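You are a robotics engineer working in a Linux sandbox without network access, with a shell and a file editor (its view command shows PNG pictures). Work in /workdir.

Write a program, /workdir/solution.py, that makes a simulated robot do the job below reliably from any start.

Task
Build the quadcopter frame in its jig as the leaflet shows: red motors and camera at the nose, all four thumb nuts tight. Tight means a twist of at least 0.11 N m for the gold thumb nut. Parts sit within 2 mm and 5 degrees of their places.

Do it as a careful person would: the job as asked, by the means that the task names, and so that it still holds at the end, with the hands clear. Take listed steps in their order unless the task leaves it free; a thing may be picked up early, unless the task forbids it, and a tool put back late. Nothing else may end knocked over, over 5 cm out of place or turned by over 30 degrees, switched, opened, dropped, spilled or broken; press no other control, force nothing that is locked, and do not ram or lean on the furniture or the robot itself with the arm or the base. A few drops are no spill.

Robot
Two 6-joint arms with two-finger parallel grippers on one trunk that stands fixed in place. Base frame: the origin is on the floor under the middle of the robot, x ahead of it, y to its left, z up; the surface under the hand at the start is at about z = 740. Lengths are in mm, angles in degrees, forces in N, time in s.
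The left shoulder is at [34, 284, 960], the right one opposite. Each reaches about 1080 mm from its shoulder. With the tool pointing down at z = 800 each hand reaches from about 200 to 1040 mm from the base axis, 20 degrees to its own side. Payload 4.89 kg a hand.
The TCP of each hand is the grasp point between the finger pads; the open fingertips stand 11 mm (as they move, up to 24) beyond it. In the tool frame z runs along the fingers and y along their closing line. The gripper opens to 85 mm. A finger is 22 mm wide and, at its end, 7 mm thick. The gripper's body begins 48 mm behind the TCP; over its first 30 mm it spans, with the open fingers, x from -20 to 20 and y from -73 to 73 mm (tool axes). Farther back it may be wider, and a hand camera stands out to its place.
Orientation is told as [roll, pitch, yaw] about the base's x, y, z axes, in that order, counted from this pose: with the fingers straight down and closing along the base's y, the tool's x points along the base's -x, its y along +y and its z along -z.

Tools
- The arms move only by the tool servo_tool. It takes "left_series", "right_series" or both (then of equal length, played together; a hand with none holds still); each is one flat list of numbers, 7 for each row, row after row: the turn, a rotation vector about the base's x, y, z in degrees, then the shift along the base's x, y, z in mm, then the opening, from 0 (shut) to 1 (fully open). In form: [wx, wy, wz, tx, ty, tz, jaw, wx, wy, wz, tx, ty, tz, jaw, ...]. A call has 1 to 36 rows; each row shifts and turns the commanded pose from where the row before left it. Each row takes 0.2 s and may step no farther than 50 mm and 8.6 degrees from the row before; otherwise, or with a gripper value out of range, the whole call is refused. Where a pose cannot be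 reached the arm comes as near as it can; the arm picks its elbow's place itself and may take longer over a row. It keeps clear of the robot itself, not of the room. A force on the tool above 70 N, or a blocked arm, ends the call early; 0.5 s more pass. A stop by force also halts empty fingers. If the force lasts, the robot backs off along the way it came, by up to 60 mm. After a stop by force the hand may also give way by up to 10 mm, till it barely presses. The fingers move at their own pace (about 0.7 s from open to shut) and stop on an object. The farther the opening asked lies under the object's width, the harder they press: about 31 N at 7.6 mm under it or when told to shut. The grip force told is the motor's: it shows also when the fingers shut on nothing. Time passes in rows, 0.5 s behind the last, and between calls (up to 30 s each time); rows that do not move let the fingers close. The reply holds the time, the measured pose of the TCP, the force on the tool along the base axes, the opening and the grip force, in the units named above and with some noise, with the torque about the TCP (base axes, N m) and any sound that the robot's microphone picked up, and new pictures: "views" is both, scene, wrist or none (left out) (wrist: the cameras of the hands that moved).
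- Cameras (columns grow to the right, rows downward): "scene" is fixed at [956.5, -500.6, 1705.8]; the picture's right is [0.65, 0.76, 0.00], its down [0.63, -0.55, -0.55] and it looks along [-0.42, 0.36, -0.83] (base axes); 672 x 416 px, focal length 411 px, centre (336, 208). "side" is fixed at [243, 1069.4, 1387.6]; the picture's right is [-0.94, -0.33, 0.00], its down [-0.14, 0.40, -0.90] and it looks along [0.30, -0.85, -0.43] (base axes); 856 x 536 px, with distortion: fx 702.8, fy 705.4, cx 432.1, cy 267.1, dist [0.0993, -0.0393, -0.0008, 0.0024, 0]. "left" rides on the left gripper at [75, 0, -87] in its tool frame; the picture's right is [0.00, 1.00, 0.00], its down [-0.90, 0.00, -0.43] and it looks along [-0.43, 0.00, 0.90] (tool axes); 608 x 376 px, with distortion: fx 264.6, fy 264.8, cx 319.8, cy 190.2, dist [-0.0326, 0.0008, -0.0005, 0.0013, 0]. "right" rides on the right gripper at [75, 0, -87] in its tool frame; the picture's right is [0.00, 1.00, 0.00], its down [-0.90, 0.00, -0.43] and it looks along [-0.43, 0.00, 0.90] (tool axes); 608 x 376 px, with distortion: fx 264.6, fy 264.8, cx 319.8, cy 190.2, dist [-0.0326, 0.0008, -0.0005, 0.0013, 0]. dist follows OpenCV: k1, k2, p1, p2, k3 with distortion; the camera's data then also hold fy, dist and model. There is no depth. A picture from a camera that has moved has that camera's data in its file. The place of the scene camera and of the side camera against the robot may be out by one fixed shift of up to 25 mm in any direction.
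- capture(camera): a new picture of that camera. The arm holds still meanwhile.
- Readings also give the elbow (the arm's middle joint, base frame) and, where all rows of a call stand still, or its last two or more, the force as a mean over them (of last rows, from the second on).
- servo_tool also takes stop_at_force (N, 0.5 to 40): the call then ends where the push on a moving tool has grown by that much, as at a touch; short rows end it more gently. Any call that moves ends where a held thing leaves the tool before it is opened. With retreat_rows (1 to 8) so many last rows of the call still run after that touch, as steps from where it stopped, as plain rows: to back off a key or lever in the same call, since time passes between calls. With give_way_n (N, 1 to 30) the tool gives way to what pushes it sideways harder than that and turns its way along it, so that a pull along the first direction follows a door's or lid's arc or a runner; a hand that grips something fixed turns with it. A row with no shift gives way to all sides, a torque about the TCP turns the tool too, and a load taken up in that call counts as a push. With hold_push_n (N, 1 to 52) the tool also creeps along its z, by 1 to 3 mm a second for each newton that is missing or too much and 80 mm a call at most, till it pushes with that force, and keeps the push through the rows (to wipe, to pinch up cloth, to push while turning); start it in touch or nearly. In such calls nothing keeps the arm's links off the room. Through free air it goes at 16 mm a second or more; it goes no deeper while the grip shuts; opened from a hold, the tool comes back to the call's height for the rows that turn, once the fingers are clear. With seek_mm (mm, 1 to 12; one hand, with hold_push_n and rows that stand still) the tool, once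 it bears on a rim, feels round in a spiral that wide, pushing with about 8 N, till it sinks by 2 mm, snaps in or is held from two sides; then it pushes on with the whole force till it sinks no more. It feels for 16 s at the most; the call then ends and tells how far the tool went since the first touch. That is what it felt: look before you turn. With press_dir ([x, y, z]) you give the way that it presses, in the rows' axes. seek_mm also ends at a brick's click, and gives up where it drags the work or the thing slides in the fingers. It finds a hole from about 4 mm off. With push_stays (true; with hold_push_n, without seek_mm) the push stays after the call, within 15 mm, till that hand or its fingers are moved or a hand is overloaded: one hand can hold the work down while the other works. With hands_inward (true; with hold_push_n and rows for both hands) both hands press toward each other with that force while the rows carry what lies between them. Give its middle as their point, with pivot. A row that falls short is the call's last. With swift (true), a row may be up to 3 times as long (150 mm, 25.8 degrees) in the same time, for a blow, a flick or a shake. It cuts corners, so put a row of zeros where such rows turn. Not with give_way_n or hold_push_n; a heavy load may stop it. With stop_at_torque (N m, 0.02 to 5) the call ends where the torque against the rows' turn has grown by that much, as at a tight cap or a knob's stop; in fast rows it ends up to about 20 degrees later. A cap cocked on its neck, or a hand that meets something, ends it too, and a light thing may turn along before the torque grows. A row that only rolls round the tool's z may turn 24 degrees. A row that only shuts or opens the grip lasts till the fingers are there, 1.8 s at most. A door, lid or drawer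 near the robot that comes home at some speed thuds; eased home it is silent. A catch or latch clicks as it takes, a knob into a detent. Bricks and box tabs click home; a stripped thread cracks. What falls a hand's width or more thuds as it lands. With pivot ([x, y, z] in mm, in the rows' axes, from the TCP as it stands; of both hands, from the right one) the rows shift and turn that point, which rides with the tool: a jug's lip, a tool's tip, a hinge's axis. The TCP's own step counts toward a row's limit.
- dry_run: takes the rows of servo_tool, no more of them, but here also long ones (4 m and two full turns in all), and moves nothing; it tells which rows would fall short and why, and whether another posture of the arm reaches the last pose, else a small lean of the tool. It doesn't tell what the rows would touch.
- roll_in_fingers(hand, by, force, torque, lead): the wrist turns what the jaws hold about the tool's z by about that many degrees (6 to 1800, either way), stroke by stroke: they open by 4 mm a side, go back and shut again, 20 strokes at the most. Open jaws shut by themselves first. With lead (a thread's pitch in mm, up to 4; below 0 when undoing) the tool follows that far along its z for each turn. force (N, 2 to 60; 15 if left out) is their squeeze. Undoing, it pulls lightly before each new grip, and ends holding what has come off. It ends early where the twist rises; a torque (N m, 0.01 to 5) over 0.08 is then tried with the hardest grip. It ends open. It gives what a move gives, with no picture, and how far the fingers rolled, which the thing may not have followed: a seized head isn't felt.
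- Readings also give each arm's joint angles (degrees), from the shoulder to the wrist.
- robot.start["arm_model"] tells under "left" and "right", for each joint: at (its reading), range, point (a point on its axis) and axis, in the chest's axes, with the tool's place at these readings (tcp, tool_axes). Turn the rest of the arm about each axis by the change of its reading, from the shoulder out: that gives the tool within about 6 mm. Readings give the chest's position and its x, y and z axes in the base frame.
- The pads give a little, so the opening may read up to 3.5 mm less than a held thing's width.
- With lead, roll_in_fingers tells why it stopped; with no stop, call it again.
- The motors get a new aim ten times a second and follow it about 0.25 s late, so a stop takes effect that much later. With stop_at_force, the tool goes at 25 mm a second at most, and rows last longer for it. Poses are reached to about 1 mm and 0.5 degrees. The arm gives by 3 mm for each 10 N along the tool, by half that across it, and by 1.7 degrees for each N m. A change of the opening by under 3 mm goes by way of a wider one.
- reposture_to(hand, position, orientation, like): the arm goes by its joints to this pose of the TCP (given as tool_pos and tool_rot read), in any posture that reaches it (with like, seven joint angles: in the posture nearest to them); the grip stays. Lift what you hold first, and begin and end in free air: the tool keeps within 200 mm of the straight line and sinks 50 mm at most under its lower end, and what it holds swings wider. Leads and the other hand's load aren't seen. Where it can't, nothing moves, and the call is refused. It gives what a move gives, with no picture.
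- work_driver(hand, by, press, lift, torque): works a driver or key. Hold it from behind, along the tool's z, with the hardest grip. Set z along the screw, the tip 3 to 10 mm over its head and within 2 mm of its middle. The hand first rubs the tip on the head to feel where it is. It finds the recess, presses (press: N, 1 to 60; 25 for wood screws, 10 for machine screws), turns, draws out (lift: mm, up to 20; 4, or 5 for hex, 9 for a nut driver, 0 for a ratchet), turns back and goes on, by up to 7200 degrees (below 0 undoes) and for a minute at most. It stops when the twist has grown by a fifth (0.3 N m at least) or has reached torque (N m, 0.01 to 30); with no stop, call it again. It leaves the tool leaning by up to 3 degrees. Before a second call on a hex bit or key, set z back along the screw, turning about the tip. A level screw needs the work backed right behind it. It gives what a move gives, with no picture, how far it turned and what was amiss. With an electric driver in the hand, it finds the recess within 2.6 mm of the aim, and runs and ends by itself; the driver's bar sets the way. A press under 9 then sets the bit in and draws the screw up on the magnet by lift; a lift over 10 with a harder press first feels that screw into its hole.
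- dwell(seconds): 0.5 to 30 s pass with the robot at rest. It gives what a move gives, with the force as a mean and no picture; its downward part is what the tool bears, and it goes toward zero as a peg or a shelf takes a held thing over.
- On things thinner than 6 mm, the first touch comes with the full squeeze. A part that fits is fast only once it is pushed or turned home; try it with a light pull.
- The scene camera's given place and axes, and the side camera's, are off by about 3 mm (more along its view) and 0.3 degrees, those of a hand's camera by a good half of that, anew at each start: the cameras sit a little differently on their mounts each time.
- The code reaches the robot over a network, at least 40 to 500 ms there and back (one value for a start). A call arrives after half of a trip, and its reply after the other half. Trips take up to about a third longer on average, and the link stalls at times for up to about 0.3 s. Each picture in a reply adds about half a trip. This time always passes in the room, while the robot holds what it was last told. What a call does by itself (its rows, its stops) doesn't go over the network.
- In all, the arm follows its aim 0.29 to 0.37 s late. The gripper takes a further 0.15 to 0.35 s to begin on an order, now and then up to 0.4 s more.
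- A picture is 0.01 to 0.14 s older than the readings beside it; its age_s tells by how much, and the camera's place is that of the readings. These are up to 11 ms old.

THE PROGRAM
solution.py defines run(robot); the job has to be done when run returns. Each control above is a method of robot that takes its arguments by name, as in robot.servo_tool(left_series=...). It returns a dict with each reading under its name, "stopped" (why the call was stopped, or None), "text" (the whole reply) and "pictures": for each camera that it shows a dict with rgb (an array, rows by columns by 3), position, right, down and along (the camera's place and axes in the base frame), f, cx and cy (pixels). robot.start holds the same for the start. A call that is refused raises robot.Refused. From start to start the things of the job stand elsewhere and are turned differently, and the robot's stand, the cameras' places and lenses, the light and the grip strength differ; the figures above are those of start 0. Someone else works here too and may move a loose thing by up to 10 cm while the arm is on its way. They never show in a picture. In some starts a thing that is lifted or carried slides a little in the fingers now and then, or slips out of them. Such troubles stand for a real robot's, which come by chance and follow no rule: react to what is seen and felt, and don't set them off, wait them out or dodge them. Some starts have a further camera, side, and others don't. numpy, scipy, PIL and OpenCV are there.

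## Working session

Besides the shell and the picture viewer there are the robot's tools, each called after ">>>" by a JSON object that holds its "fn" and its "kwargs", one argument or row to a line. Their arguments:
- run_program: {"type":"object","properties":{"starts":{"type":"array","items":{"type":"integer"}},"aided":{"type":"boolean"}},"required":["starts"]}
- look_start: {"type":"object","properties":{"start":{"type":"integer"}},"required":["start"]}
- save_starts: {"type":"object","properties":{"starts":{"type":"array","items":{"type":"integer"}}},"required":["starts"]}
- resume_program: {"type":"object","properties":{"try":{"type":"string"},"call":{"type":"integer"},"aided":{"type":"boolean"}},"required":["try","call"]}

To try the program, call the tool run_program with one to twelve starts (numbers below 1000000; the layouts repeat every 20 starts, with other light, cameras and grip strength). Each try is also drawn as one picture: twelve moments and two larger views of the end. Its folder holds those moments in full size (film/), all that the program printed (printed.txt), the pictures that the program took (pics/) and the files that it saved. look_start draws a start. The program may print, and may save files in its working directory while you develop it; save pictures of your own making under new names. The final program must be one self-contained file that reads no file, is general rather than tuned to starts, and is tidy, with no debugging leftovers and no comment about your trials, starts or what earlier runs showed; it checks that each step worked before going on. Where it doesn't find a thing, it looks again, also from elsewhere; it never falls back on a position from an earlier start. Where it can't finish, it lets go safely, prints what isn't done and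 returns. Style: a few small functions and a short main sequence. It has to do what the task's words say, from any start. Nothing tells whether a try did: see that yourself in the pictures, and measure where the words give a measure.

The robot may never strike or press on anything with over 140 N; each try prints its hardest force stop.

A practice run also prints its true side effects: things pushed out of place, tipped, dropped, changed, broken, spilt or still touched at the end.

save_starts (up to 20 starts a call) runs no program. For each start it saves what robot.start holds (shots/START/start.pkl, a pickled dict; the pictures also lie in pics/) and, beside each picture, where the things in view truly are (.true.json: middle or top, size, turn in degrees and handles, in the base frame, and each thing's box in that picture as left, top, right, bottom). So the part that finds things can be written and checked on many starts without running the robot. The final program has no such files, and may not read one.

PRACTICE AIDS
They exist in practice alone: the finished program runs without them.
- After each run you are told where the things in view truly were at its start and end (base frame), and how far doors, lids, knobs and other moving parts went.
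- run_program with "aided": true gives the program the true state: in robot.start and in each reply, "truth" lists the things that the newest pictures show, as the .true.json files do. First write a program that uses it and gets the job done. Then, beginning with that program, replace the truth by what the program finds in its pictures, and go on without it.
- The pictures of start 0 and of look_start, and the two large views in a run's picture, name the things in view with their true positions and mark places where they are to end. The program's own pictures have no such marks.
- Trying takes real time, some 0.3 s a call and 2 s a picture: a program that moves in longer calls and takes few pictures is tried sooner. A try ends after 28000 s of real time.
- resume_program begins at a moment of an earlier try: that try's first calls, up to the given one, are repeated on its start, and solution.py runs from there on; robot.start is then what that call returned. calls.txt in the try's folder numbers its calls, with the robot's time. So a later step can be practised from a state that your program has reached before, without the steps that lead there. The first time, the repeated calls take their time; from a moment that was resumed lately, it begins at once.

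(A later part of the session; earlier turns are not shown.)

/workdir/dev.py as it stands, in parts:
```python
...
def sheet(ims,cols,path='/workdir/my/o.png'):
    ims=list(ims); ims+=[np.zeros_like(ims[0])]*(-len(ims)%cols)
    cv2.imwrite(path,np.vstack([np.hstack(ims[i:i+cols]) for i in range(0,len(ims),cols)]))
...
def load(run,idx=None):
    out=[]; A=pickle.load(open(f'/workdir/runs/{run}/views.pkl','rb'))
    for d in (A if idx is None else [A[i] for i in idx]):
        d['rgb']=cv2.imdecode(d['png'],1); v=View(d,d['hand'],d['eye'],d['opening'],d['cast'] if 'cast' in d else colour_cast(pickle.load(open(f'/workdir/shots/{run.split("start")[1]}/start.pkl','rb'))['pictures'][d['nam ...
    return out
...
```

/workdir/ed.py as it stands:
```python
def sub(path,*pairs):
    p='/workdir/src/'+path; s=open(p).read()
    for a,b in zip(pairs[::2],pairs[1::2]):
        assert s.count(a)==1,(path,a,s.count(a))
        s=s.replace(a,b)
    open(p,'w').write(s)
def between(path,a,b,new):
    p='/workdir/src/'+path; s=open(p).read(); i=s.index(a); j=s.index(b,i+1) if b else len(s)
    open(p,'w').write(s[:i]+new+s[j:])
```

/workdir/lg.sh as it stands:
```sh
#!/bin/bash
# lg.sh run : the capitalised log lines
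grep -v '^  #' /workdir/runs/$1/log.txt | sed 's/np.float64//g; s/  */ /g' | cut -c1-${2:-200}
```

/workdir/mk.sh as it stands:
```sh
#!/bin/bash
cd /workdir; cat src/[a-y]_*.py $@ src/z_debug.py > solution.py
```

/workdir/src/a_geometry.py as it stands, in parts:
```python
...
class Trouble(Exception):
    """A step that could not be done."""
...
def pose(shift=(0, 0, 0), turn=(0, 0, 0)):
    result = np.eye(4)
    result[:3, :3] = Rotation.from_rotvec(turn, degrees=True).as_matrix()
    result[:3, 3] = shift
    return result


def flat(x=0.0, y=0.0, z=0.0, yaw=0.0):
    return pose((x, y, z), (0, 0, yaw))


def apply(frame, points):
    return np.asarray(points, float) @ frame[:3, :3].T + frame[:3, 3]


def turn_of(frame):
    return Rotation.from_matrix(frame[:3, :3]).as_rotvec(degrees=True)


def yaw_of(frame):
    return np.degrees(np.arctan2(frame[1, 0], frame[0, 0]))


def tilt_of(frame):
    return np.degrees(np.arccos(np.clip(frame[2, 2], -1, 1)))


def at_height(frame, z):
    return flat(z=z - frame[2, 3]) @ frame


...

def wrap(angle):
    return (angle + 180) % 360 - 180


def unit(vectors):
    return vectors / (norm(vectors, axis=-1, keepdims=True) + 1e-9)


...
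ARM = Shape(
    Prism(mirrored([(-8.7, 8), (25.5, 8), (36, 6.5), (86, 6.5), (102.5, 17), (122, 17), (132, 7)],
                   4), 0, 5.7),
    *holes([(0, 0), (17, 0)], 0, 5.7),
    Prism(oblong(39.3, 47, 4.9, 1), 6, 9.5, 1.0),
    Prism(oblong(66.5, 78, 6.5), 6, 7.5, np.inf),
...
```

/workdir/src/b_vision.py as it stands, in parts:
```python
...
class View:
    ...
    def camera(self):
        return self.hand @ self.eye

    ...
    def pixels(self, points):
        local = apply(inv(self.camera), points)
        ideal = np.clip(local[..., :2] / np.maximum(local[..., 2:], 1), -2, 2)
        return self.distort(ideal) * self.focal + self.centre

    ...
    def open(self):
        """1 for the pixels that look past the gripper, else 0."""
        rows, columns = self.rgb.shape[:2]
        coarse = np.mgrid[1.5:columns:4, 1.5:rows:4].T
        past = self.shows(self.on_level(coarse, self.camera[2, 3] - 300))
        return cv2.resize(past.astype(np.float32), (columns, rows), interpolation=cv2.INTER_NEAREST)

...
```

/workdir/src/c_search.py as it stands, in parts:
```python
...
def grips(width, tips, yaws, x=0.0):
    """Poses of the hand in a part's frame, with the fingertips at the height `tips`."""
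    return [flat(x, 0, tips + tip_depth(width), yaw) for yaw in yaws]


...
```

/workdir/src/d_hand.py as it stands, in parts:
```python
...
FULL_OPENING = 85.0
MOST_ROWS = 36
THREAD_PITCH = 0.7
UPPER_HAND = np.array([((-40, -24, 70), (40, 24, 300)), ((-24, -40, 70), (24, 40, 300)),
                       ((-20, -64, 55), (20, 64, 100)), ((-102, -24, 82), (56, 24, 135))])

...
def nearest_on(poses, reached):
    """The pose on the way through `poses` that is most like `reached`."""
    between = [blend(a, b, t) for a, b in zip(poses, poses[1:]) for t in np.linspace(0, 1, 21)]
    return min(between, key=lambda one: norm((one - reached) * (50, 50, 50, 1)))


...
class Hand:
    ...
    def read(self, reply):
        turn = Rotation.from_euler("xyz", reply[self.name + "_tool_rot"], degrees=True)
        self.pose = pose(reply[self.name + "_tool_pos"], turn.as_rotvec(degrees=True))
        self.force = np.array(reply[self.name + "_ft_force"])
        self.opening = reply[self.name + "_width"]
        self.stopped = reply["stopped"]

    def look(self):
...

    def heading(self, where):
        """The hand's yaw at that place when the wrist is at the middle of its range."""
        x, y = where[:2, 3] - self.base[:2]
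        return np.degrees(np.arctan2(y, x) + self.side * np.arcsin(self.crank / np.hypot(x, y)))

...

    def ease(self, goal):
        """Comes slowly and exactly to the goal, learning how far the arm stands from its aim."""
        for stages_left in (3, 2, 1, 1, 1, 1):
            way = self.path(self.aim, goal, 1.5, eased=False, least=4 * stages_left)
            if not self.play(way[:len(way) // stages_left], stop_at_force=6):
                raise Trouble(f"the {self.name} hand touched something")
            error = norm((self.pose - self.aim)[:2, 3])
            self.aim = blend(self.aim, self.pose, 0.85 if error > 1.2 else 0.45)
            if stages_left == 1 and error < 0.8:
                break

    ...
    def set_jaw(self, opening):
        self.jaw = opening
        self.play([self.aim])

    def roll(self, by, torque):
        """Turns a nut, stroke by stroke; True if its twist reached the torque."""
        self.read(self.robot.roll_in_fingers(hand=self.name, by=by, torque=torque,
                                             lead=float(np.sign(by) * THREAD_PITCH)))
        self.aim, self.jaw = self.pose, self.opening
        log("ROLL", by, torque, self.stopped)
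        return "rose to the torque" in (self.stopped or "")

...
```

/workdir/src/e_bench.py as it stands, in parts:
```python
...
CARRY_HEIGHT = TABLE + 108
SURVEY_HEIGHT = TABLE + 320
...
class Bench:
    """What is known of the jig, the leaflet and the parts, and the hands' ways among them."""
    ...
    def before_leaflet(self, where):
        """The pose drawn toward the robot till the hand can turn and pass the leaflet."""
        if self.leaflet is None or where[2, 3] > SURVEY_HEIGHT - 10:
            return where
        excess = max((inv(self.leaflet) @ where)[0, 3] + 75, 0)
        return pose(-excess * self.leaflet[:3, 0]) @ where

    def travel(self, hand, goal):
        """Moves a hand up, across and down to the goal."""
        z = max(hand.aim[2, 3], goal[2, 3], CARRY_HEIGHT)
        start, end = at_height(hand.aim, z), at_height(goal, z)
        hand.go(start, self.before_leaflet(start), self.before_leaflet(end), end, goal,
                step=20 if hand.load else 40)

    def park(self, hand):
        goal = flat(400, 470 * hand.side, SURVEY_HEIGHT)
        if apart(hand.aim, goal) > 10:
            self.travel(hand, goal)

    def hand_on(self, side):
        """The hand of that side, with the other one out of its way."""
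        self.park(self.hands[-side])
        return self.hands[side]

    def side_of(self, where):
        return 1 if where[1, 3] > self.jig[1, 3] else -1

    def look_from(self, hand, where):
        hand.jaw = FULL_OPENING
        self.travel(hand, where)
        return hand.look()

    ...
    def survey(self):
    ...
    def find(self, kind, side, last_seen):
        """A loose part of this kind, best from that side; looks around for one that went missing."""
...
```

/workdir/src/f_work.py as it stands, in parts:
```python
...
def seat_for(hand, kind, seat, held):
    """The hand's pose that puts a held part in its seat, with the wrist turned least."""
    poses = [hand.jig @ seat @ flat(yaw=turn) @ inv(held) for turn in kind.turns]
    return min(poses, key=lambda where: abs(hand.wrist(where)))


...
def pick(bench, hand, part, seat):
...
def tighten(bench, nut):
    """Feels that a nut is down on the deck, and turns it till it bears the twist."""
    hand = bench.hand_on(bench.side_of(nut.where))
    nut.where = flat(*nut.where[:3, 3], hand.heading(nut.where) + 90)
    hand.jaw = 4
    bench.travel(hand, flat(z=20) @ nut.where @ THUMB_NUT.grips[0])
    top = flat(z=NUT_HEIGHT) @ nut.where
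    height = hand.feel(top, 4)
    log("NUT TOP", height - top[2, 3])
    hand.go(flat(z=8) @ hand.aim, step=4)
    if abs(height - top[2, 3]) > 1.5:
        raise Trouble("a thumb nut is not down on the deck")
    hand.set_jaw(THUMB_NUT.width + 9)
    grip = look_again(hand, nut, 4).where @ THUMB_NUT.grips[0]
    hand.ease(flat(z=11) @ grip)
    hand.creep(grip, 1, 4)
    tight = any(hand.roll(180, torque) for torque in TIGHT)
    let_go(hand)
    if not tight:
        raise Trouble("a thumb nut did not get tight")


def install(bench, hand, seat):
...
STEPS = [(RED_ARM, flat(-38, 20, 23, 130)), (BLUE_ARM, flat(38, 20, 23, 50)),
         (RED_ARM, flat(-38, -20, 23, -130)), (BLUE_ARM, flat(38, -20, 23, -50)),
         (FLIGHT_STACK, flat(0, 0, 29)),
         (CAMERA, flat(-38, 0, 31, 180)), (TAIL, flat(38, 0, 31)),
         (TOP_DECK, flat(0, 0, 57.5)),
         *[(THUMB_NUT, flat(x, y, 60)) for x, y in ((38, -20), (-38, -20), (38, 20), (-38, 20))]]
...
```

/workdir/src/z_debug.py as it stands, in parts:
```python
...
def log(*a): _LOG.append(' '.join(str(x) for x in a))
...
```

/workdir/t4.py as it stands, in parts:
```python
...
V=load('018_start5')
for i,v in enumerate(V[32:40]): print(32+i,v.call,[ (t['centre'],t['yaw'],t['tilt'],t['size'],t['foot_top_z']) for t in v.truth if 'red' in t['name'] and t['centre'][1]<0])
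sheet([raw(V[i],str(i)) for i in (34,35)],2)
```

```bash
cd /workdir && cat > t5.py <<'E'
from dev import *
import sys
for r in sys.argv[1:]:
    A=pickle.load(open(f'/workdir/runs/{r}/views.pkl','rb')); print('==',r); last=None
    for i,d in enumerate(A):
        for t in d['truth']:
            if t['name'].split()[-1] in('arm','plate','mount','deck','nut') and 'bottom' not in t['name']:
                l=apply(inv(d['hand']),t['centre'])
                w={'arm':13,'plate':40,'mount':54,'deck':54,'nut':15}[t['name'].split()[-1]]
                if norm(l[:2])<20 and abs(l[2]+15)<25 and abs(d['opening']-w)<3:
                    if last!=t['name']: print('\n'+t['name'][:9],end=': ')
                    last=t['name']; print(f"v{i} x{l[0]:.1f} z{l[2]:.1f} t{t['tilt']}",end=' | ')
    print()
E
python3 t5.py 018_start{0,2,3,4} 019_start{4,7,9,11,12}
```

```text
== 018_start0

red motor: v23 x2.9 z-5.5 t0 | v24 x3.3 z-5.6 t0 | 
blue moto: v28 x5.6 z-5.0 t0 | v29 x5.2 z-4.5 t0 | 
red motor: v33 x5.2 z-3.5 t0 | v34 x5.1 z-4.2 t0 | 
blue moto: v38 x4.8 z-5.5 t0 | v39 x4.5 z-5.0 t0 | 
flight st: v43 x0.1 z-15.0 t0 | v44 x0.7 z-15.4 t0 | 
green cam: v48 x-7.9 z-18.4 t0 | v49 x-8.7 z-18.2 t0 | 
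orange ta: v53 x13.3 z-17.5 t0 | v54 x13.9 z-17.6 t0 | 
top deck: v58 x-0.6 z-12.3 t0 | v59 x-0.4 z-13.4 t0 | 
gold thum: v63 x-1.9 z-21.4 t0 | v64 x-1.4 z-21.0 t0 | v68 x2.2 z-21.7 t1 | v69 x1.7 z-22.4 t1 | v73 x-1.0 z-22.0 t1 | v74 x-0.9 z-22.0 t1 | v78 x0.7 z-21.5 t0 | v79 x0.9 z-21.4 t0 | 
== 018_start2

red motor: v23 x4.4 z-3.6 t0 | v24 x3.9 z-4.2 t0 | 
blue moto: v28 x4.7 z-4.5 t0 | v29 x4.5 z-4.8 t0 | 
red motor: v33 x3.1 z-5.5 t0 | v34 x3.7 z-5.8 t0 | 
blue moto: v38 x3.1 z-3.9 t0 | v39 x3.1 z-4.6 t0 | 
flight st: v43 x-0.4 z-17.3 t0 | v44 x0.1 z-17.5 t0 | 
green cam: v48 x-10.2 z-17.8 t0 | v49 x-9.9 z-17.9 t0 | 
orange ta: v53 x-12.0 z-17.7 t0 | v54 x-11.2 z-18.5 t0 | 
top deck: v58 x-0.8 z-11.1 t0 | v59 x-0.8 z-11.4 t0 | 
gold thum: v63 x-0.6 z-21.1 t0 | v64 x-0.8 z-21.7 t0 | v68 x-1.1 z-22.7 t0 | v69 x-1.2 z-22.9 t0 | v73 x0.9 z-22.1 t0 | v74 x0.2 z-21.4 t1 | v78 x-0.6 z-21.3 t0 | v79 x-0.0 z-21.5 t0 | 
== 018_start3

red motor: v23 x5.0 z-5.4 t0 | v24 x4.9 z-5.0 t0 | 
blue moto: v28 x3.6 z-3.9 t0 | v29 x3.7 z-3.9 t0 | 
red motor: v33 x5.3 z-5.4 t0 | v34 x5.2 z-6.2 t0 | 
blue moto: v38 x4.4 z-6.0 t0 | v39 x4.4 z-5.8 t0 | 
flight st: v43 x-0.1 z-16.2 t0 | v44 x0.2 z-16.4 t0 | 
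green cam: v48 x-10.2 z-20.4 t0 | v49 x-10.4 z-20.9 t0 | 
orange ta: v53 x-12.1 z-18.1 t0 | v54 x-11.9 z-18.4 t0 | 
top deck: v58 x-0.3 z-12.5 t0 | v59 x-0.3 z-12.0 t0 | 
gold thum: v63 x-0.2 z-21.6 t0 | v64 x0.2 z-21.1 t0 | v68 x0.8 z-21.3 t0 | v69 x0.4 z-21.3 t0 | v73 x0.8 z-21.9 t0 | v74 x0.1 z-21.2 t0 | v78 x0.2 z-21.6 t0 | v79 x-0.0 z-22.0 t0 | 
== 018_start4

red motor: v23 x3.3 z-5.7 t0 | v24 x3.9 z-6.1 t0 | 
blue moto: v28 x4.6 z-4.6 t0 | v29 x4.6 z-4.2 t0 | 
red motor: v33 x3.2 z-4.4 t0 | v34 x3.9 z-5.0 t0 | 
blue moto: v38 x3.3 z-4.9 t0 | v39 x4.4 z-5.4 t4 | v40 x4.9 z-5.8 t4 | 
== 019_start4

red motor: v23 x4.2 z-5.4 t0 | v24 x3.6 z-5.4 t0 | 
blue moto: v28 x4.6 z-6.2 t0 | v29 x4.8 z-5.9 t0 | 
red motor: v33 x3.3 z-5.3 t0 | v34 x4.1 z-5.4 t0 | 
blue moto: v42 x4.0 z-5.0 t0 | v43 x3.7 z-4.9 t0 | 
== 019_start7

red motor: v23 x4.1 z-3.9 t0 | v24 x4.8 z-4.2 t0 | 
blue moto: v28 x4.3 z-5.8 t0 | v29 x4.5 z-5.8 t0 | 
red motor: v33 x5.2 z-5.1 t0 | v34 x4.4 z-5.5 t0 | 
flight st: v47 x-0.6 z-16.4 t0 | v48 x-1.1 z-16.1 t0 | 
green cam: v52 x11.1 z-17.3 t0 | v53 x11.3 z-17.2 t0 | v54 x11.3 z-17.2 t0 | 
== 019_start9

red motor: v23 x4.1 z-4.7 t0 | v24 x4.6 z-4.7 t0 | 
blue moto: v28 x5.7 z-5.3 t0 | v29 x5.3 z-4.8 t0 | 
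red motor: v33 x3.2 z-4.2 t0 | v34 x3.7 z-5.3 t0 | 
blue moto: v38 x3.9 z-5.1 t0 | v39 x5.3 z-6.2 t4 | v40 x5.2 z-5.8 t4 | 
== 019_start11

red motor: v23 x4.0 z-4.8 t0 | v24 x4.4 z-5.6 t4 | v25 x4.5 z-5.2 t3 | 
== 019_start12

red motor: v23 x4.0 z-4.9 t0 | v24 x4.1 z-5.1 t0 | 
blue moto: v28 x3.5 z-5.0 t0 | v29 x3.6 z-4.4 t0 | 
red motor: v33 x4.6 z-4.9 t0 | v34 x5.1 z-4.8 t0 | 
blue moto: v38 x5.2 z-5.1 t0 | v39 x5.6 z-5.0 t0 | 
flight st: v43 x-0.3 z-19.6 t0 | v44 x-1.3 z-20.6 t0 | 
```

```bash
cd /workdir && cp -r src src_v1 && cat > /tmp/e.py <<'E'
import sys; sys.path.insert(0,'/workdir')
from ed import *
between('d_hand.py','    def heading(','    def ease(','''    def neutral(self, place, up):
        """The hand's pose at that place, with its z along `up` and the last joint at zero."""
        x, y, _ = place + TOOL_LENGTH * up - self.base
        heading = np.arctan2(y, x) + self.side * np.arcsin(self.crank / np.hypot(x, y))
        ahead = unit(np.cross((-np.sin(heading), np.cos(heading), 0), up))
        return np.r_[np.c_[ahead, np.cross(up, ahead), up, place], [[0, 0, 0, 1]]]

    def wrist(self, where):
        """The last joint's angle in that pose."""
        return yaw_of(inv(self.neutral(where[:3, 3], where[:3, 2])) @ where)

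    def wrist_joints(self, where):
        """The middles of the three wrist joints, from the hand toward the elbow."""
        last, middle = apply(self.neutral(where[:3, 3], where[:3, 2]),
                             [(0, 0, TOOL_LENGTH), (-WRIST_LINK, 0, TOOL_LENGTH)])
        outward = unit(np.cross((0, 0, self.side), middle - self.base))
        return np.array([last, middle, middle + self.crank * outward])

    def reaches(self, where):
        return norm(self.wrist_joints(where)[1] - self.base) < np.hypot(ARM_LENGTH, self.crank)

    def within_reach(self, where):
        """The pose drawn toward the shoulder till the arm reaches it."""
        while not self.reaches(where):
            where = flat(*3 * unit(self.base[:2] - where[:2, 3])) @ where
        return where

    def path(self, start, goal, step=30.0, eased=True, least=1):
        """Poses along the straight way to the goal, turning the way that the wrist allows."""
        first, last = (np.r_[end[:3, 3], end[:3, 2], self.wrist(end)] for end in (start, goal))
        count = max(int(norm((last - first)[:3]) / step) + 1, least)
        while True:
            pace = np.convolve(np.ones(count), np.ones(3 if eased else 1))
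            stages = first + np.outer(np.cumsum(pace) / pace.sum(), last - first)
            poses = [self.neutral(stage[:3], unit(stage[3:6])) @ flat(yaw=stage[6]) for stage in stages]
            turn = max(norm(turn_of(inv(a) @ b)) for a, b in zip([start] + poses, poses))
            if turn < 8.3:
                return poses
            count = int(count * turn / 8.3) + 1

    def play(self, poses, **options):
        """Follows the poses; False if the move was stopped or fell short."""
        for first in range(0, len(poses), MOST_ROWS):
            stages, rows = [self.aim] + poses[first:first + MOST_ROWS], []
            for aim, goal in zip(stages, stages[1:]):
                rows += [*turn_of(goal @ inv(aim)), *(goal - aim)[:3, 3], self.jaw / FULL_OPENING]
            series = {self.name + "_series": [float(value) for value in rows]}
            self.read(self.robot.servo_tool(**series, **options))
            self.aim = nearest_on(stages, self.pose) if self.stopped else stages[-1]
            if unlike(self.aim, self.pose) > 7:
                self.aim, self.stopped = self.pose, self.stopped or "it fell short"
            if self.stopped:
                return False
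        return True

    def go(self, *goals, step=30.0):
        """Moves through free air."""
        goals = [self.within_reach(goal) for goal in goals]
        legs = [(a, b) for a, b in zip([self.aim] + goals, goals) if unlike(a, b) > 0.05]
        if not self.play([stage for a, b in legs for stage in self.path(a, b, step)]):
            raise Trouble(f"the {self.name} hand was stopped: {self.stopped}")

''')
sub('d_hand.py','THREAD_PITCH = 0.7\n','THREAD_PITCH = 0.7\nTOOL_LENGTH, WRIST_LINK, ARM_LENGTH = 242.0, 100.0, 813.0\n',
 'key=lambda one: norm((one - reached) * (50, 50, 50, 1)))','key=lambda one: unlike(one, reached))',
 '''        self.stopped = reply["stopped"]
''','''        self.stopped = reply["stopped"] or ("out of reach" in reply["text"] and "out of reach") or ""
''','(self.stopped or "")','self.stopped')
sub('a_geometry.py','def wrap(','''def unlike(one, other):
    """How far two poses differ, in mm; a degree counts about as much as a millimetre."""
    return norm((one - other) * (40, 40, 40, 1))


def wrap(''')
between('e_bench.py','    def travel(','    def park(','''    def travel(self, hand, goal):
        """Moves a hand up, across and down to the goal. A load that leans is carried higher."""
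        leans = hand.load and max(tilt_of(hand.aim), tilt_of(goal)) > 10
        z = max(hand.aim[2, 3], goal[2, 3], CARRY_HEIGHT + (90 if leans else 0))
        start, end = at_height(hand.aim, z), at_height(goal, z)
        hand.go(start, self.before_leaflet(start), self.before_leaflet(end), end, goal,
                step=20 if hand.load else 40)

''')
sub('f_work.py','nut.where = flat(*nut.where[:3, 3], hand.heading(nut.where) + 90)','nut.where = hand.neutral(nut.where[:3, 3], nut.where[:3, 2]) @ flat(yaw=90)')
E
python3 /tmp/e.py && python3 - <<'E'
import pickle
d=pickle.load(open('/workdir/shots/4/start.pkl','rb')); print(d.keys())
E
cat > x_drop.py <<'E'


def ring(bench, hand, spot):
    for yaw in (-135, -45, 45, 135):
        where = hand.neutral(np.r_[spot[:2], CARRY_HEIGHT], np.array([0, 0, 1.])) @ flat(yaw=yaw) @ flat(-25)
        bench.look_from(hand, bench.before_leaflet(where))

def run(robot):
    bench = Bench(robot)
    bench.survey()
    rng = np.random.default_rng(int(bench.jig[0, 3] * 1000))
    for number, (kind, seat) in enumerate(STEPS):
        part = bench.find(kind, bench.side_of(bench.jig @ seat), None)
        bench.loose.remove(part)
        hand = bench.hand_on(bench.side_of(part.where @ kind.grips[0]))
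        try:
            if not hand.reaches(part.where @ kind.grips[0]): continue
            pick(bench, hand, part, seat)
            if number in (0, 3):
                install(bench, hand, seat); continue
            goal = at_height(seat_for(hand, kind, seat, hand.load.where), CARRY_HEIGHT)
            hand.go(at_height(hand.aim, CARRY_HEIGHT), step=20)
            hand.go(bench.before_leaflet(hand.aim), step=20)
            way = hand.path(hand.aim, goal, 20)
            cut = int(rng.uniform(0.1, 0.95) * len(way))
            if rng.random() < 0.55:
                hand.play(way[:cut])
                here = hand.aim
                axis = rng.uniform(0, 6.3)
                hand.go(bench.before_leaflet(flat(z=30) @ here), flat(-30, 0, 45) @ bench.before_leaflet(here) @ pose(turn=np.array((rng.choice([-1, 1]), 0, 0) if kind.shape is ARM else (np.cos(axis), np.sin(axis), 0)) * 35))
                hand.set_jaw(kind.width + 15); log("DROP tilted")
            else:
                rows, aim = [], hand.aim
                way = (way + [way[-1]] * 3)[:cut + 4]
                hand.play(way[:-20]); way = way[-20:]; aim = hand.aim
                for i, g in enumerate(way):
                    rows += [*turn_of(g @ inv(aim)), *(g - aim)[:3, 3], (kind.width + 8) / 85 if i >= len(way) - 4 else 0]; aim = g
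                hand.read(robot.servo_tool(**{hand.name + "_series": [float(x) for x in rows]})); hand.aim = hand.pose; log("DROP level")
        except Trouble as t:
            log("TROUBLE", t); hand.set_jaw(kind.width + 15)
        hand.load = None
        at = hand.pose[:3, 3]
        old = [t for d in _VIEWS[::-1] for t in d['truth']]
        bench.look_from(hand, flat(at[0] - 40, at[1], SURVEY_HEIGHT))
        new = [t for t in robot.truth if kind.name.split()[-2] in t['name'] and kind.name.split()[0] in t['name'] and not any(o['name'] == t['name'] and norm(np.subtract(o['centre'], t['centre'])) < 4 for o in old)]
        if new:
            log("SAMPLE", len(_VIEWS) - 1, new[0])
            ring(bench, hand, np.array(new[0]['centre']))
        else:
            log("NOSAMPLE", kind.name)
E
./mk.sh x_drop.py
```

```text
dict_keys(['stopped', 'text', 't', 'left_tool_pos', 'left_tool_rot', 'left_ft_force', 'left_wrist_torque', 'left_width', 'left_grasp_force', 'left_joint angles', 'left_elbow', 'right_tool_pos', 'right_tool_rot', 'right_ft_force', 'right_wrist_torque', 'right_width', 'right_grasp_force', 'right_joint angles', 'right_elbow', 'chest position', 'chest axes', 'pictures', 'arm_model'])
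```

>>> {"fn": "run_program", "kwargs": {
  "starts": [0,1,2,6],
  "aided": true
}}

```text
start 0: the program ran to its end; ended at 720 s after 354 calls; force stops 0; side effects: none; picture: runs/020_start0/film.png
truly, at the start (base frame, mm): red motor arm middle [569.0, 144.0, 760.0], turned -2.0 degrees; red motor arm middle [532.0, -301.0, 760.0], turned 0.0 degrees; blue motor arm middle [613.0, -240.0, 760.0], turned 6.0 degrees; blue motor arm middle [507.0, 217.0, 760.0], turned -3.0 degrees; flight stack plate middle [612.0, 338.0, 751.0], turned 62.0 degrees; green camera mount middle [800.0, 232.0, 753.0], turned -68.0 degrees; orange tail mount middle [589.0, -558.0, 753.0], turned -50.0 degrees; top deck middle [489.0, -404.0, 756.0], turned -128.0 degrees; gold thumb nut middle [833.0, 315.0, 746.0], turned -117.0 degrees; gold thumb nut middle [652.0, 217.0, 746.0], turned -56.0 degrees; gold thumb nut middle [666.0, -454.0, 746.0], turned 130.0 degrees; gold thumb nut middle [657.0, -547.0, 746.0], turned 166.0 degrees; plate rest middle [489.0, -404.0, 747.0], turned -128.0 degrees; bottom plate middle [578.0, -60.0, 783.0], turned -90.0 degrees
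truly, at the end (base frame, mm): red motor arm middle [500.0, 8.0, 783.0], turned 131.0 degrees; red motor arm middle [436.0, -240.0, 753.0], turned -11.0 degrees; blue motor arm middle [660.0, -313.0, 760.0], turned -22.0 degrees; blue motor arm middle [503.0, 70.0, 767.0], turned 52.0 degrees; flight stack plate middle [637.0, 97.0, 757.0], turned 89.0 degrees; green camera mount middle [592.0, 28.0, 763.0], turned -144.0 degrees; orange tail mount middle [565.0, -223.0, 756.0], turned -41.0 degrees; top deck middle [469.0, -349.0, 750.0], turned -95.0 degrees; gold thumb nut middle [723.0, 137.0, 746.0], turned 87.0 degrees; gold thumb nut middle [544.0, 45.0, 756.0], turned 92.0 degrees; gold thumb nut middle [628.0, -139.0, 756.0], turned 157.0 degrees; gold thumb nut middle [568.0, -324.0, 747.0], turned 177.0 degrees; bottom plate middle [578.0, -60.0, 783.0], turned -91.0 degrees; plate rest middle [489.0, -404.0, 747.0], turned -128.0 degrees; leaflet middle [918.0, -128.0, 873.0], turned -102.0 degrees

start 1: the program ran to its end; ended at 837 s after 344 calls; force stops 0; side effects: air arm1 on the floor; picture: runs/020_start1/film.png
truly, at the start (base frame, mm): red motor arm middle [676.0, 121.0, 760.0], turned -8.0 degrees; red motor arm middle [743.0, -360.0, 760.0], turned -2.0 degrees; blue motor arm middle [698.0, -259.0, 760.0], turned -7.0 degrees; blue motor arm middle [582.0, 306.0, 760.0], turned -79.0 degrees; flight stack plate middle [695.0, 406.0, 751.0], turned -96.0 degrees; green camera mount middle [665.0, 191.0, 753.0], turned -166.0 degrees; orange tail mount middle [547.0, -513.0, 753.0], turned -65.0 degrees; top deck middle [711.0, -433.0, 756.0], turned -92.0 degrees; gold thumb nut middle [834.0, 342.0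, 746.0], turned 114.0 degrees; gold thumb nut middle [733.0, 256.0, 746.0], turned -127.0 degrees; gold thumb nut middle [906.0, -218.0, 746.0], turned 126.0 degrees; gold thumb nut middle [854.0, -327.0, 746.0], turned 134.0 degrees; bottom plate middle [678.0, -60.0, 783.0], turned -90.0 degrees; plate rest middle [711.0, -433.0, 747.0], turned -92.0 degrees; leaflet middle [1008.0, 58.0, 873.0], turned -82.0 degrees
truly, at the end (base frame, mm): red motor arm middle [600.0, 8.0, 783.0], turned 130.0 degrees; red motor arm middle [302.0, -142.0, 20.0], turned -152.0 degrees; blue motor arm middle [755.0, -128.0, 783.0], turned -50.0 degrees; blue motor arm middle [547.0, 263.0, 760.0], turned -96.0 degrees; flight stack plate middle [640.0, 287.0, 751.0], turned -97.0 degrees; green camera mount middle [736.0, 9.0, 763.0], turned 167.0 degrees; orange tail mount middle [557.0, -378.0, 753.0], turned 112.0 degrees; top deck middle [701.0, -323.0, 742.0], turned -90.0 degrees; gold thumb nut middle [775.0, 277.0, 746.0], turned 117.0 degrees; gold thumb nut middle [791.0, 209.0, 747.0], turned 55.0 degrees; gold thumb nut middle [718.0, -151.0, 757.0], turned -68.0 degrees; gold thumb nut middle [875.0, -263.0, 747.0], turned 1.0 degrees; leaflet middle [1008.0, 58.0, 873.0], turned -82.0 degrees; pen pot middle [1103.0, 350.0, 789.0], turned -90.0 degrees; bottom plate middle [678.0, -60.0, 783.0], turned -90.0 degrees; plate rest middle [711.0, -433.0, 747.0], turned -92.0 degrees

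start 2: the program ran to its end; ended at 761 s after 344 calls; force stops 0; side effects: none; picture: runs/020_start2/film.png
truly, at the start (base frame, mm): red motor arm middle [500.0, 466.0, 760.0], turned 117.0 degrees; red motor arm middle [551.0, -215.0, 760.0], turned 172.0 degrees; blue motor arm middle [540.0, -137.0, 760.0], turned 176.0 degrees; blue motor arm middle [554.0, 306.0, 760.0], turned 93.0 degrees; flight stack plate middle [797.0, 474.0, 751.0], turned 176.0 degrees; green camera mount middle [817.0, 311.0, 753.0], turned -62.0 degrees; orange tail mount middle [716.0, -170.0, 753.0], turned 58.0 degrees; top deck middle [592.0, -298.0, 756.0], turned -105.0 degrees; gold thumb nut middle [618.0, 363.0, 746.0], turned 157.0 degrees; gold thumb nut middle [701.0, 387.0, 746.0], turned 140.0 degrees; gold thumb nut middle [740.0, -247.0, 746.0], turned 174.0 degrees; gold thumb nut middle [622.0, -400.0, 746.0], turned 125.0 degrees; bottom plate middle [628.0, 40.0, 783.0], turned -90.0 degrees; leaflet middle [916.0, 0.0, 873.0], turned -97.0 degrees; plate rest middle [592.0, -298.0, 747.0], turned -105.0 degrees
truly, at the end (base frame, mm): red motor arm middle [550.0, 108.0, 783.0], turned 130.0 degrees; red motor arm middle [599.0, -175.0, 755.0], turned 83.0 degrees; blue motor arm middle [602.0, -168.0, 760.0], turned -179.0 degrees; blue motor arm middle [647.0, 137.0, 777.0], turned 70.0 degrees; flight stack plate middle [697.0, 302.0, 751.0], turned 143.0 degrees; green camera mount middle [705.0, 145.0, 767.0], turned -92.0 degrees; orange tail mount middle [708.0, -147.0, 753.0], turned -66.0 degrees; top deck middle [585.0, -191.0, 767.0], turned -72.0 degrees; gold thumb nut middle [660.0, 332.0, 747.0], turned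 77.0 degrees; gold thumb nut middle [687.0, 273.0, 750.0], turned 32.0 degrees; gold thumb nut middle [635.0, -82.0, 756.0], turned -161.0 degrees; gold thumb nut middle [671.0, -469.0, 746.0], turned -90.0 degrees; bottom plate middle [628.0, 40.0, 783.0], turned -90.0 degrees; leaflet middle [916.0, 0.0, 873.0], turned -97.0 degrees; pen pot middle [1053.0, 450.0, 789.0], turned -90.0 degrees; plate rest middle [592.0, -298.0, 747.0], turned -105.0 degrees

start 6: the program ran to its end; ended at 707 s after 366 calls; force stops 0; side effects: none; picture: runs/020_start6/film.png
truly, at the start (base frame, mm): red motor arm middle [655.0, 133.0, 760.0], turned 5.0 degrees; red motor arm middle [505.0, -343.0, 760.0], turned -31.0 degrees; blue motor arm middle [746.0, -318.0, 760.0], turned -94.0 degrees; blue motor arm middle [456.0, 132.0, 760.0], turned -94.0 degrees; flight stack plate middle [655.0, 227.0, 751.0], turned -144.0 degrees; green camera mount middle [676.0, 49.0, 753.0], turned 43.0 degrees; orange tail mount middle [622.0, -288.0, 753.0], turned -110.0 degrees; top deck middle [467.0, -473.0, 756.0], turned -97.0 degrees; gold thumb nut middle [657.0, 316.0, 746.0], turned -8.0 degrees; gold thumb nut middle [733.0, 287.0, 746.0], turned 112.0 degrees; gold thumb nut middle [563.0, -499.0, 746.0], turned 140.0 degrees; gold thumb nut middle [641.0, -579.0, 746.0], turned 138.0 degrees; bottom plate middle [578.0, -110.0, 783.0], turned -90.0 degrees; leaflet middle [911.0, -37.0, 873.0], turned -88.0 degrees
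truly, at the end (base frame, mm): red motor arm middle [500.0, -43.0, 783.0], turned 130.0 degrees; red motor arm middle [503.0, -217.0, 775.0], turned -106.0 degrees; blue motor arm middle [656.0, -178.0, 783.0], turned -50.0 degrees; blue motor arm middle [472.0, 147.0, 760.0], turned -63.0 degrees; flight stack plate middle [568.0, -30.0, 761.0], turned -111.0 degrees; green camera mount middle [486.0, -129.0, 767.0], turned -46.0 degrees; orange tail mount middle [430.0, -370.0, 753.0], turned 29.0 degrees; top deck middle [535.0, -308.0, 742.0], turned -52.0 degrees; gold thumb nut middle [533.0, -60.0, 757.0], turned 22.0 degrees; gold thumb nut middle [679.0, 191.0, 746.0], turned 56.0 degrees; gold thumb nut middle [561.0, -261.0, 748.0], turned 169.0 degrees; gold thumb nut middle [631.0, -533.0, 746.0], turned 148.0 degrees; plate rest middle [467.0, -473.0, 747.0], turned -97.0 degrees; glue bottle middle [1013.0, -510.0, 827.0], turned -70.0 degrees
```

```bash
cd /workdir && for s in 0 1 2 6; do ./lg.sh 020_start$s | grep -E "DROP|SAMPLE|TROUBLE" | sed "s/'size': [^]]*], //; s/[{}']//g; s/name: //; s/centre: //; s/foot_top_z//; s/\.0//g" | tr '\n' ' ' | sed 's/DROP/\n/g' | cut -c1-140; done
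```

```text
 tilted SAMPLE 29 blue motor arm, [509, 70, 767], yaw: 54, tilt: 96, : [734, 799] 
 tilted SAMPLE 37 red motor arm, [436, -240, 753], yaw: -11, tilt: 93, : [728, 777] TROUBLE the blue motor arm is not where it was seen NOSA
 tilted SAMPLE 47 flight stack plate, [637, 97, 757], yaw: 89, tilt: 13, : [740, 774] 
 tilted SAMPLE 55 green camera mount, [592, 28, 763], yaw: -144, tilt: 0, : [750, 776] 
 level SAMPLE 63 orange tail mount, [565, -223, 756], yaw: -41, tilt: 163, : [734, 778] 
 tilted SAMPLE 71 top deck, [469, -349, 750], yaw: -95, tilt: 17, : [740, 759] 
 level SAMPLE 79 gold thumb nut, [628, -139, 756], yaw: 157, tilt: 0, : [750, 762] 
 tilted SAMPLE 87 gold thumb nut, [568, -324, 747], yaw: 177, tilt: 90, : [738, 756] 
 level SAMPLE 95 gold thumb nut, [723, 137, 746], yaw: 87, tilt: 180, : [740, 752] 
 level SAMPLE 103 gold thumb nut, [544, 45, 756], yaw: 92, tilt: 180, : [750, 762] 
TROUBLE the blue motor arm is not where it was seen NOSAMPLE blue motor arm 
 tilted SAMPLE 31 red motor arm, [302, -142, 20], yaw: -152, tilt: 0, : [0, 41] 
 tilted SAMPLE 44 flight stack plate, [640, 287, 751], yaw: -97, tilt: 0, : [740, 762] 
 level SAMPLE 52 green camera mount, [736, 9, 763], yaw: 167, tilt: 0, : [750, 776] 
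 tilted SAMPLE 60 orange tail mount, [557, -378, 753], yaw: 112, tilt: 0, : [740, 766] 
 level SAMPLE 68 top deck, [701, -323, 742], yaw: -90, tilt: 0, : [740, 744] 
 tilted SAMPLE 76 gold thumb nut, [875, -263, 747], yaw: 1, tilt: 90, : [739, 756] 
 tilted SAMPLE 84 gold thumb nut, [718, -151, 757], yaw: -68, tilt: 90, : [748, 767] 
 tilted SAMPLE 92 gold thumb nut, [791, 209, 747], yaw: 55, tilt: 90, : [739, 756] 
 level SAMPLE 100 gold thumb nut, [775, 277, 746], yaw: 117, tilt: 0, : [740, 752] 

 level SAMPLE 29 blue motor arm, [647, 137, 777], yaw: 71, tilt: 9, : [746, 809] 
 level SAMPLE 37 red motor arm, [600, -175, 755], yaw: 84, tilt: 92, : [735, 775] TROUBLE the blue motor arm is not where it was seen NOSAMP
 tilted SAMPLE 47 flight stack plate, [697, 302, 751], yaw: 142, tilt: 0, : [740, 762] 
 tilted SAMPLE 55 green camera mount, [705, 145, 767], yaw: -92, tilt: 90, : [734, 800] 
 level SAMPLE 63 orange tail mount, [708, -147, 753], yaw: -66, tilt: 0, : [740, 766] 
 tilted SAMPLE 71 top deck, [585, -191, 767], yaw: -72, tilt: 8, : [761, 773] 
 tilted SAMPLE 79 gold thumb nut, [671, -469, 746], yaw: -90, tilt: 180, : [740, 752] 
 level SAMPLE 87 gold thumb nut, [635, -82, 756], yaw: -161, tilt: 0, : [750, 762] 
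 tilted SAMPLE 95 gold thumb nut, [660, 332, 747], yaw: 77, tilt: 90, : [737, 758] 
 tilted SAMPLE 103 gold thumb nut, [687, 273, 750], yaw: 32, tilt: 90, : [741, 758] 

 level SAMPLE 29 blue motor arm, [472, 147, 760], yaw: -63, tilt: 0, : [740, 781] 
 level SAMPLE 37 red motor arm, [502, -213, 775], yaw: -105, tilt: 8, : [745, 805] 
 tilted SAMPLE 50 flight stack plate, [567, -31, 761], yaw: -110, tilt: 0, : [750, 772] 
 tilted SAMPLE 58 green camera mount, [486, -129, 767], yaw: -46, tilt: 38, : [744, 790] 
 tilted SAMPLE 66 orange tail mount, [430, -370, 753], yaw: 29, tilt: 175, : [738, 767] 
 tilted SAMPLE 74 top deck, [535, -308, 742], yaw: -52, tilt: 0, : [740, 744] 
 tilted SAMPLE 82 gold thumb nut, [561, -261, 748], yaw: 169, tilt: 162, : [739, 757] 
 tilted SAMPLE 90 gold thumb nut, [533, -60, 757], yaw: 22, tilt: 90, : [747, 768] 
 tilted SAMPLE 98 gold thumb nut, [679, 191, 746], yaw: 56, tilt: 0, : [740, 752] 
 level SAMPLE 106 gold thumb nut, [631, -533, 746], yaw: 148, tilt: 0, : [740, 752] 
```

```bash
cd /workdir && cat >> dev.py <<'E'
def samples(pattern='020_*'):
    import ast
    for r in sorted(glob.glob('/workdir/runs/'+pattern)):
        for l in open(r+'/log.txt'):
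            if l.startswith('SAMPLE'):
                _,i,t=l.split(' ',2); t=ast.literal_eval(t)
                if t['centre'][2]>700: yield os.path.basename(r),int(i),t
def crop(v,c,half_mm,size=200,label=''):
    p=v.pixels(np.array(c,float)); s=size/2/(half_mm*v.focal[0]/norm(np.array(c)-v.camera[:3,3]))
    M=np.array([[-s,0,size/2+s*p[0]],[0,-s,size/2+s*p[1]]])
    im=cv2.warpAffine(np.ascontiguousarray(v.rgb[:,:,::-1]),M,(size,size),flags=cv2.INTER_CUBIC)
    cv2.putText(im,label,(3,12),0,.4,(0,0,0),3); cv2.putText(im,label,(3,12),0,.4,(0,255,255),1)
    return im,M
E
cat > t6.py <<'E'
from dev import *
ims=[]
for r,i,t in sorted(samples(),key=lambda s:s[2]['name'].split()[-1]):
    if t['tilt']<5 and not (r.endswith('t0')): continue
    V=load(r,range(i+1,i+5)); h={'arm':80,'plate':60,'mount':38,'deck':60,'nut':13}[t['name'].split()[-1]]
    for v in (V[0],V[2]) if 'nut' in t['name'] or t['tilt']<20 else V: ims.append(crop(v,t['centre'],h,160,f"{r[9:]}.{i} t{t['tilt']}")[0])
print(len(ims)); sheet(ims,10)
E
python3 t6.py
```

```text
64
```

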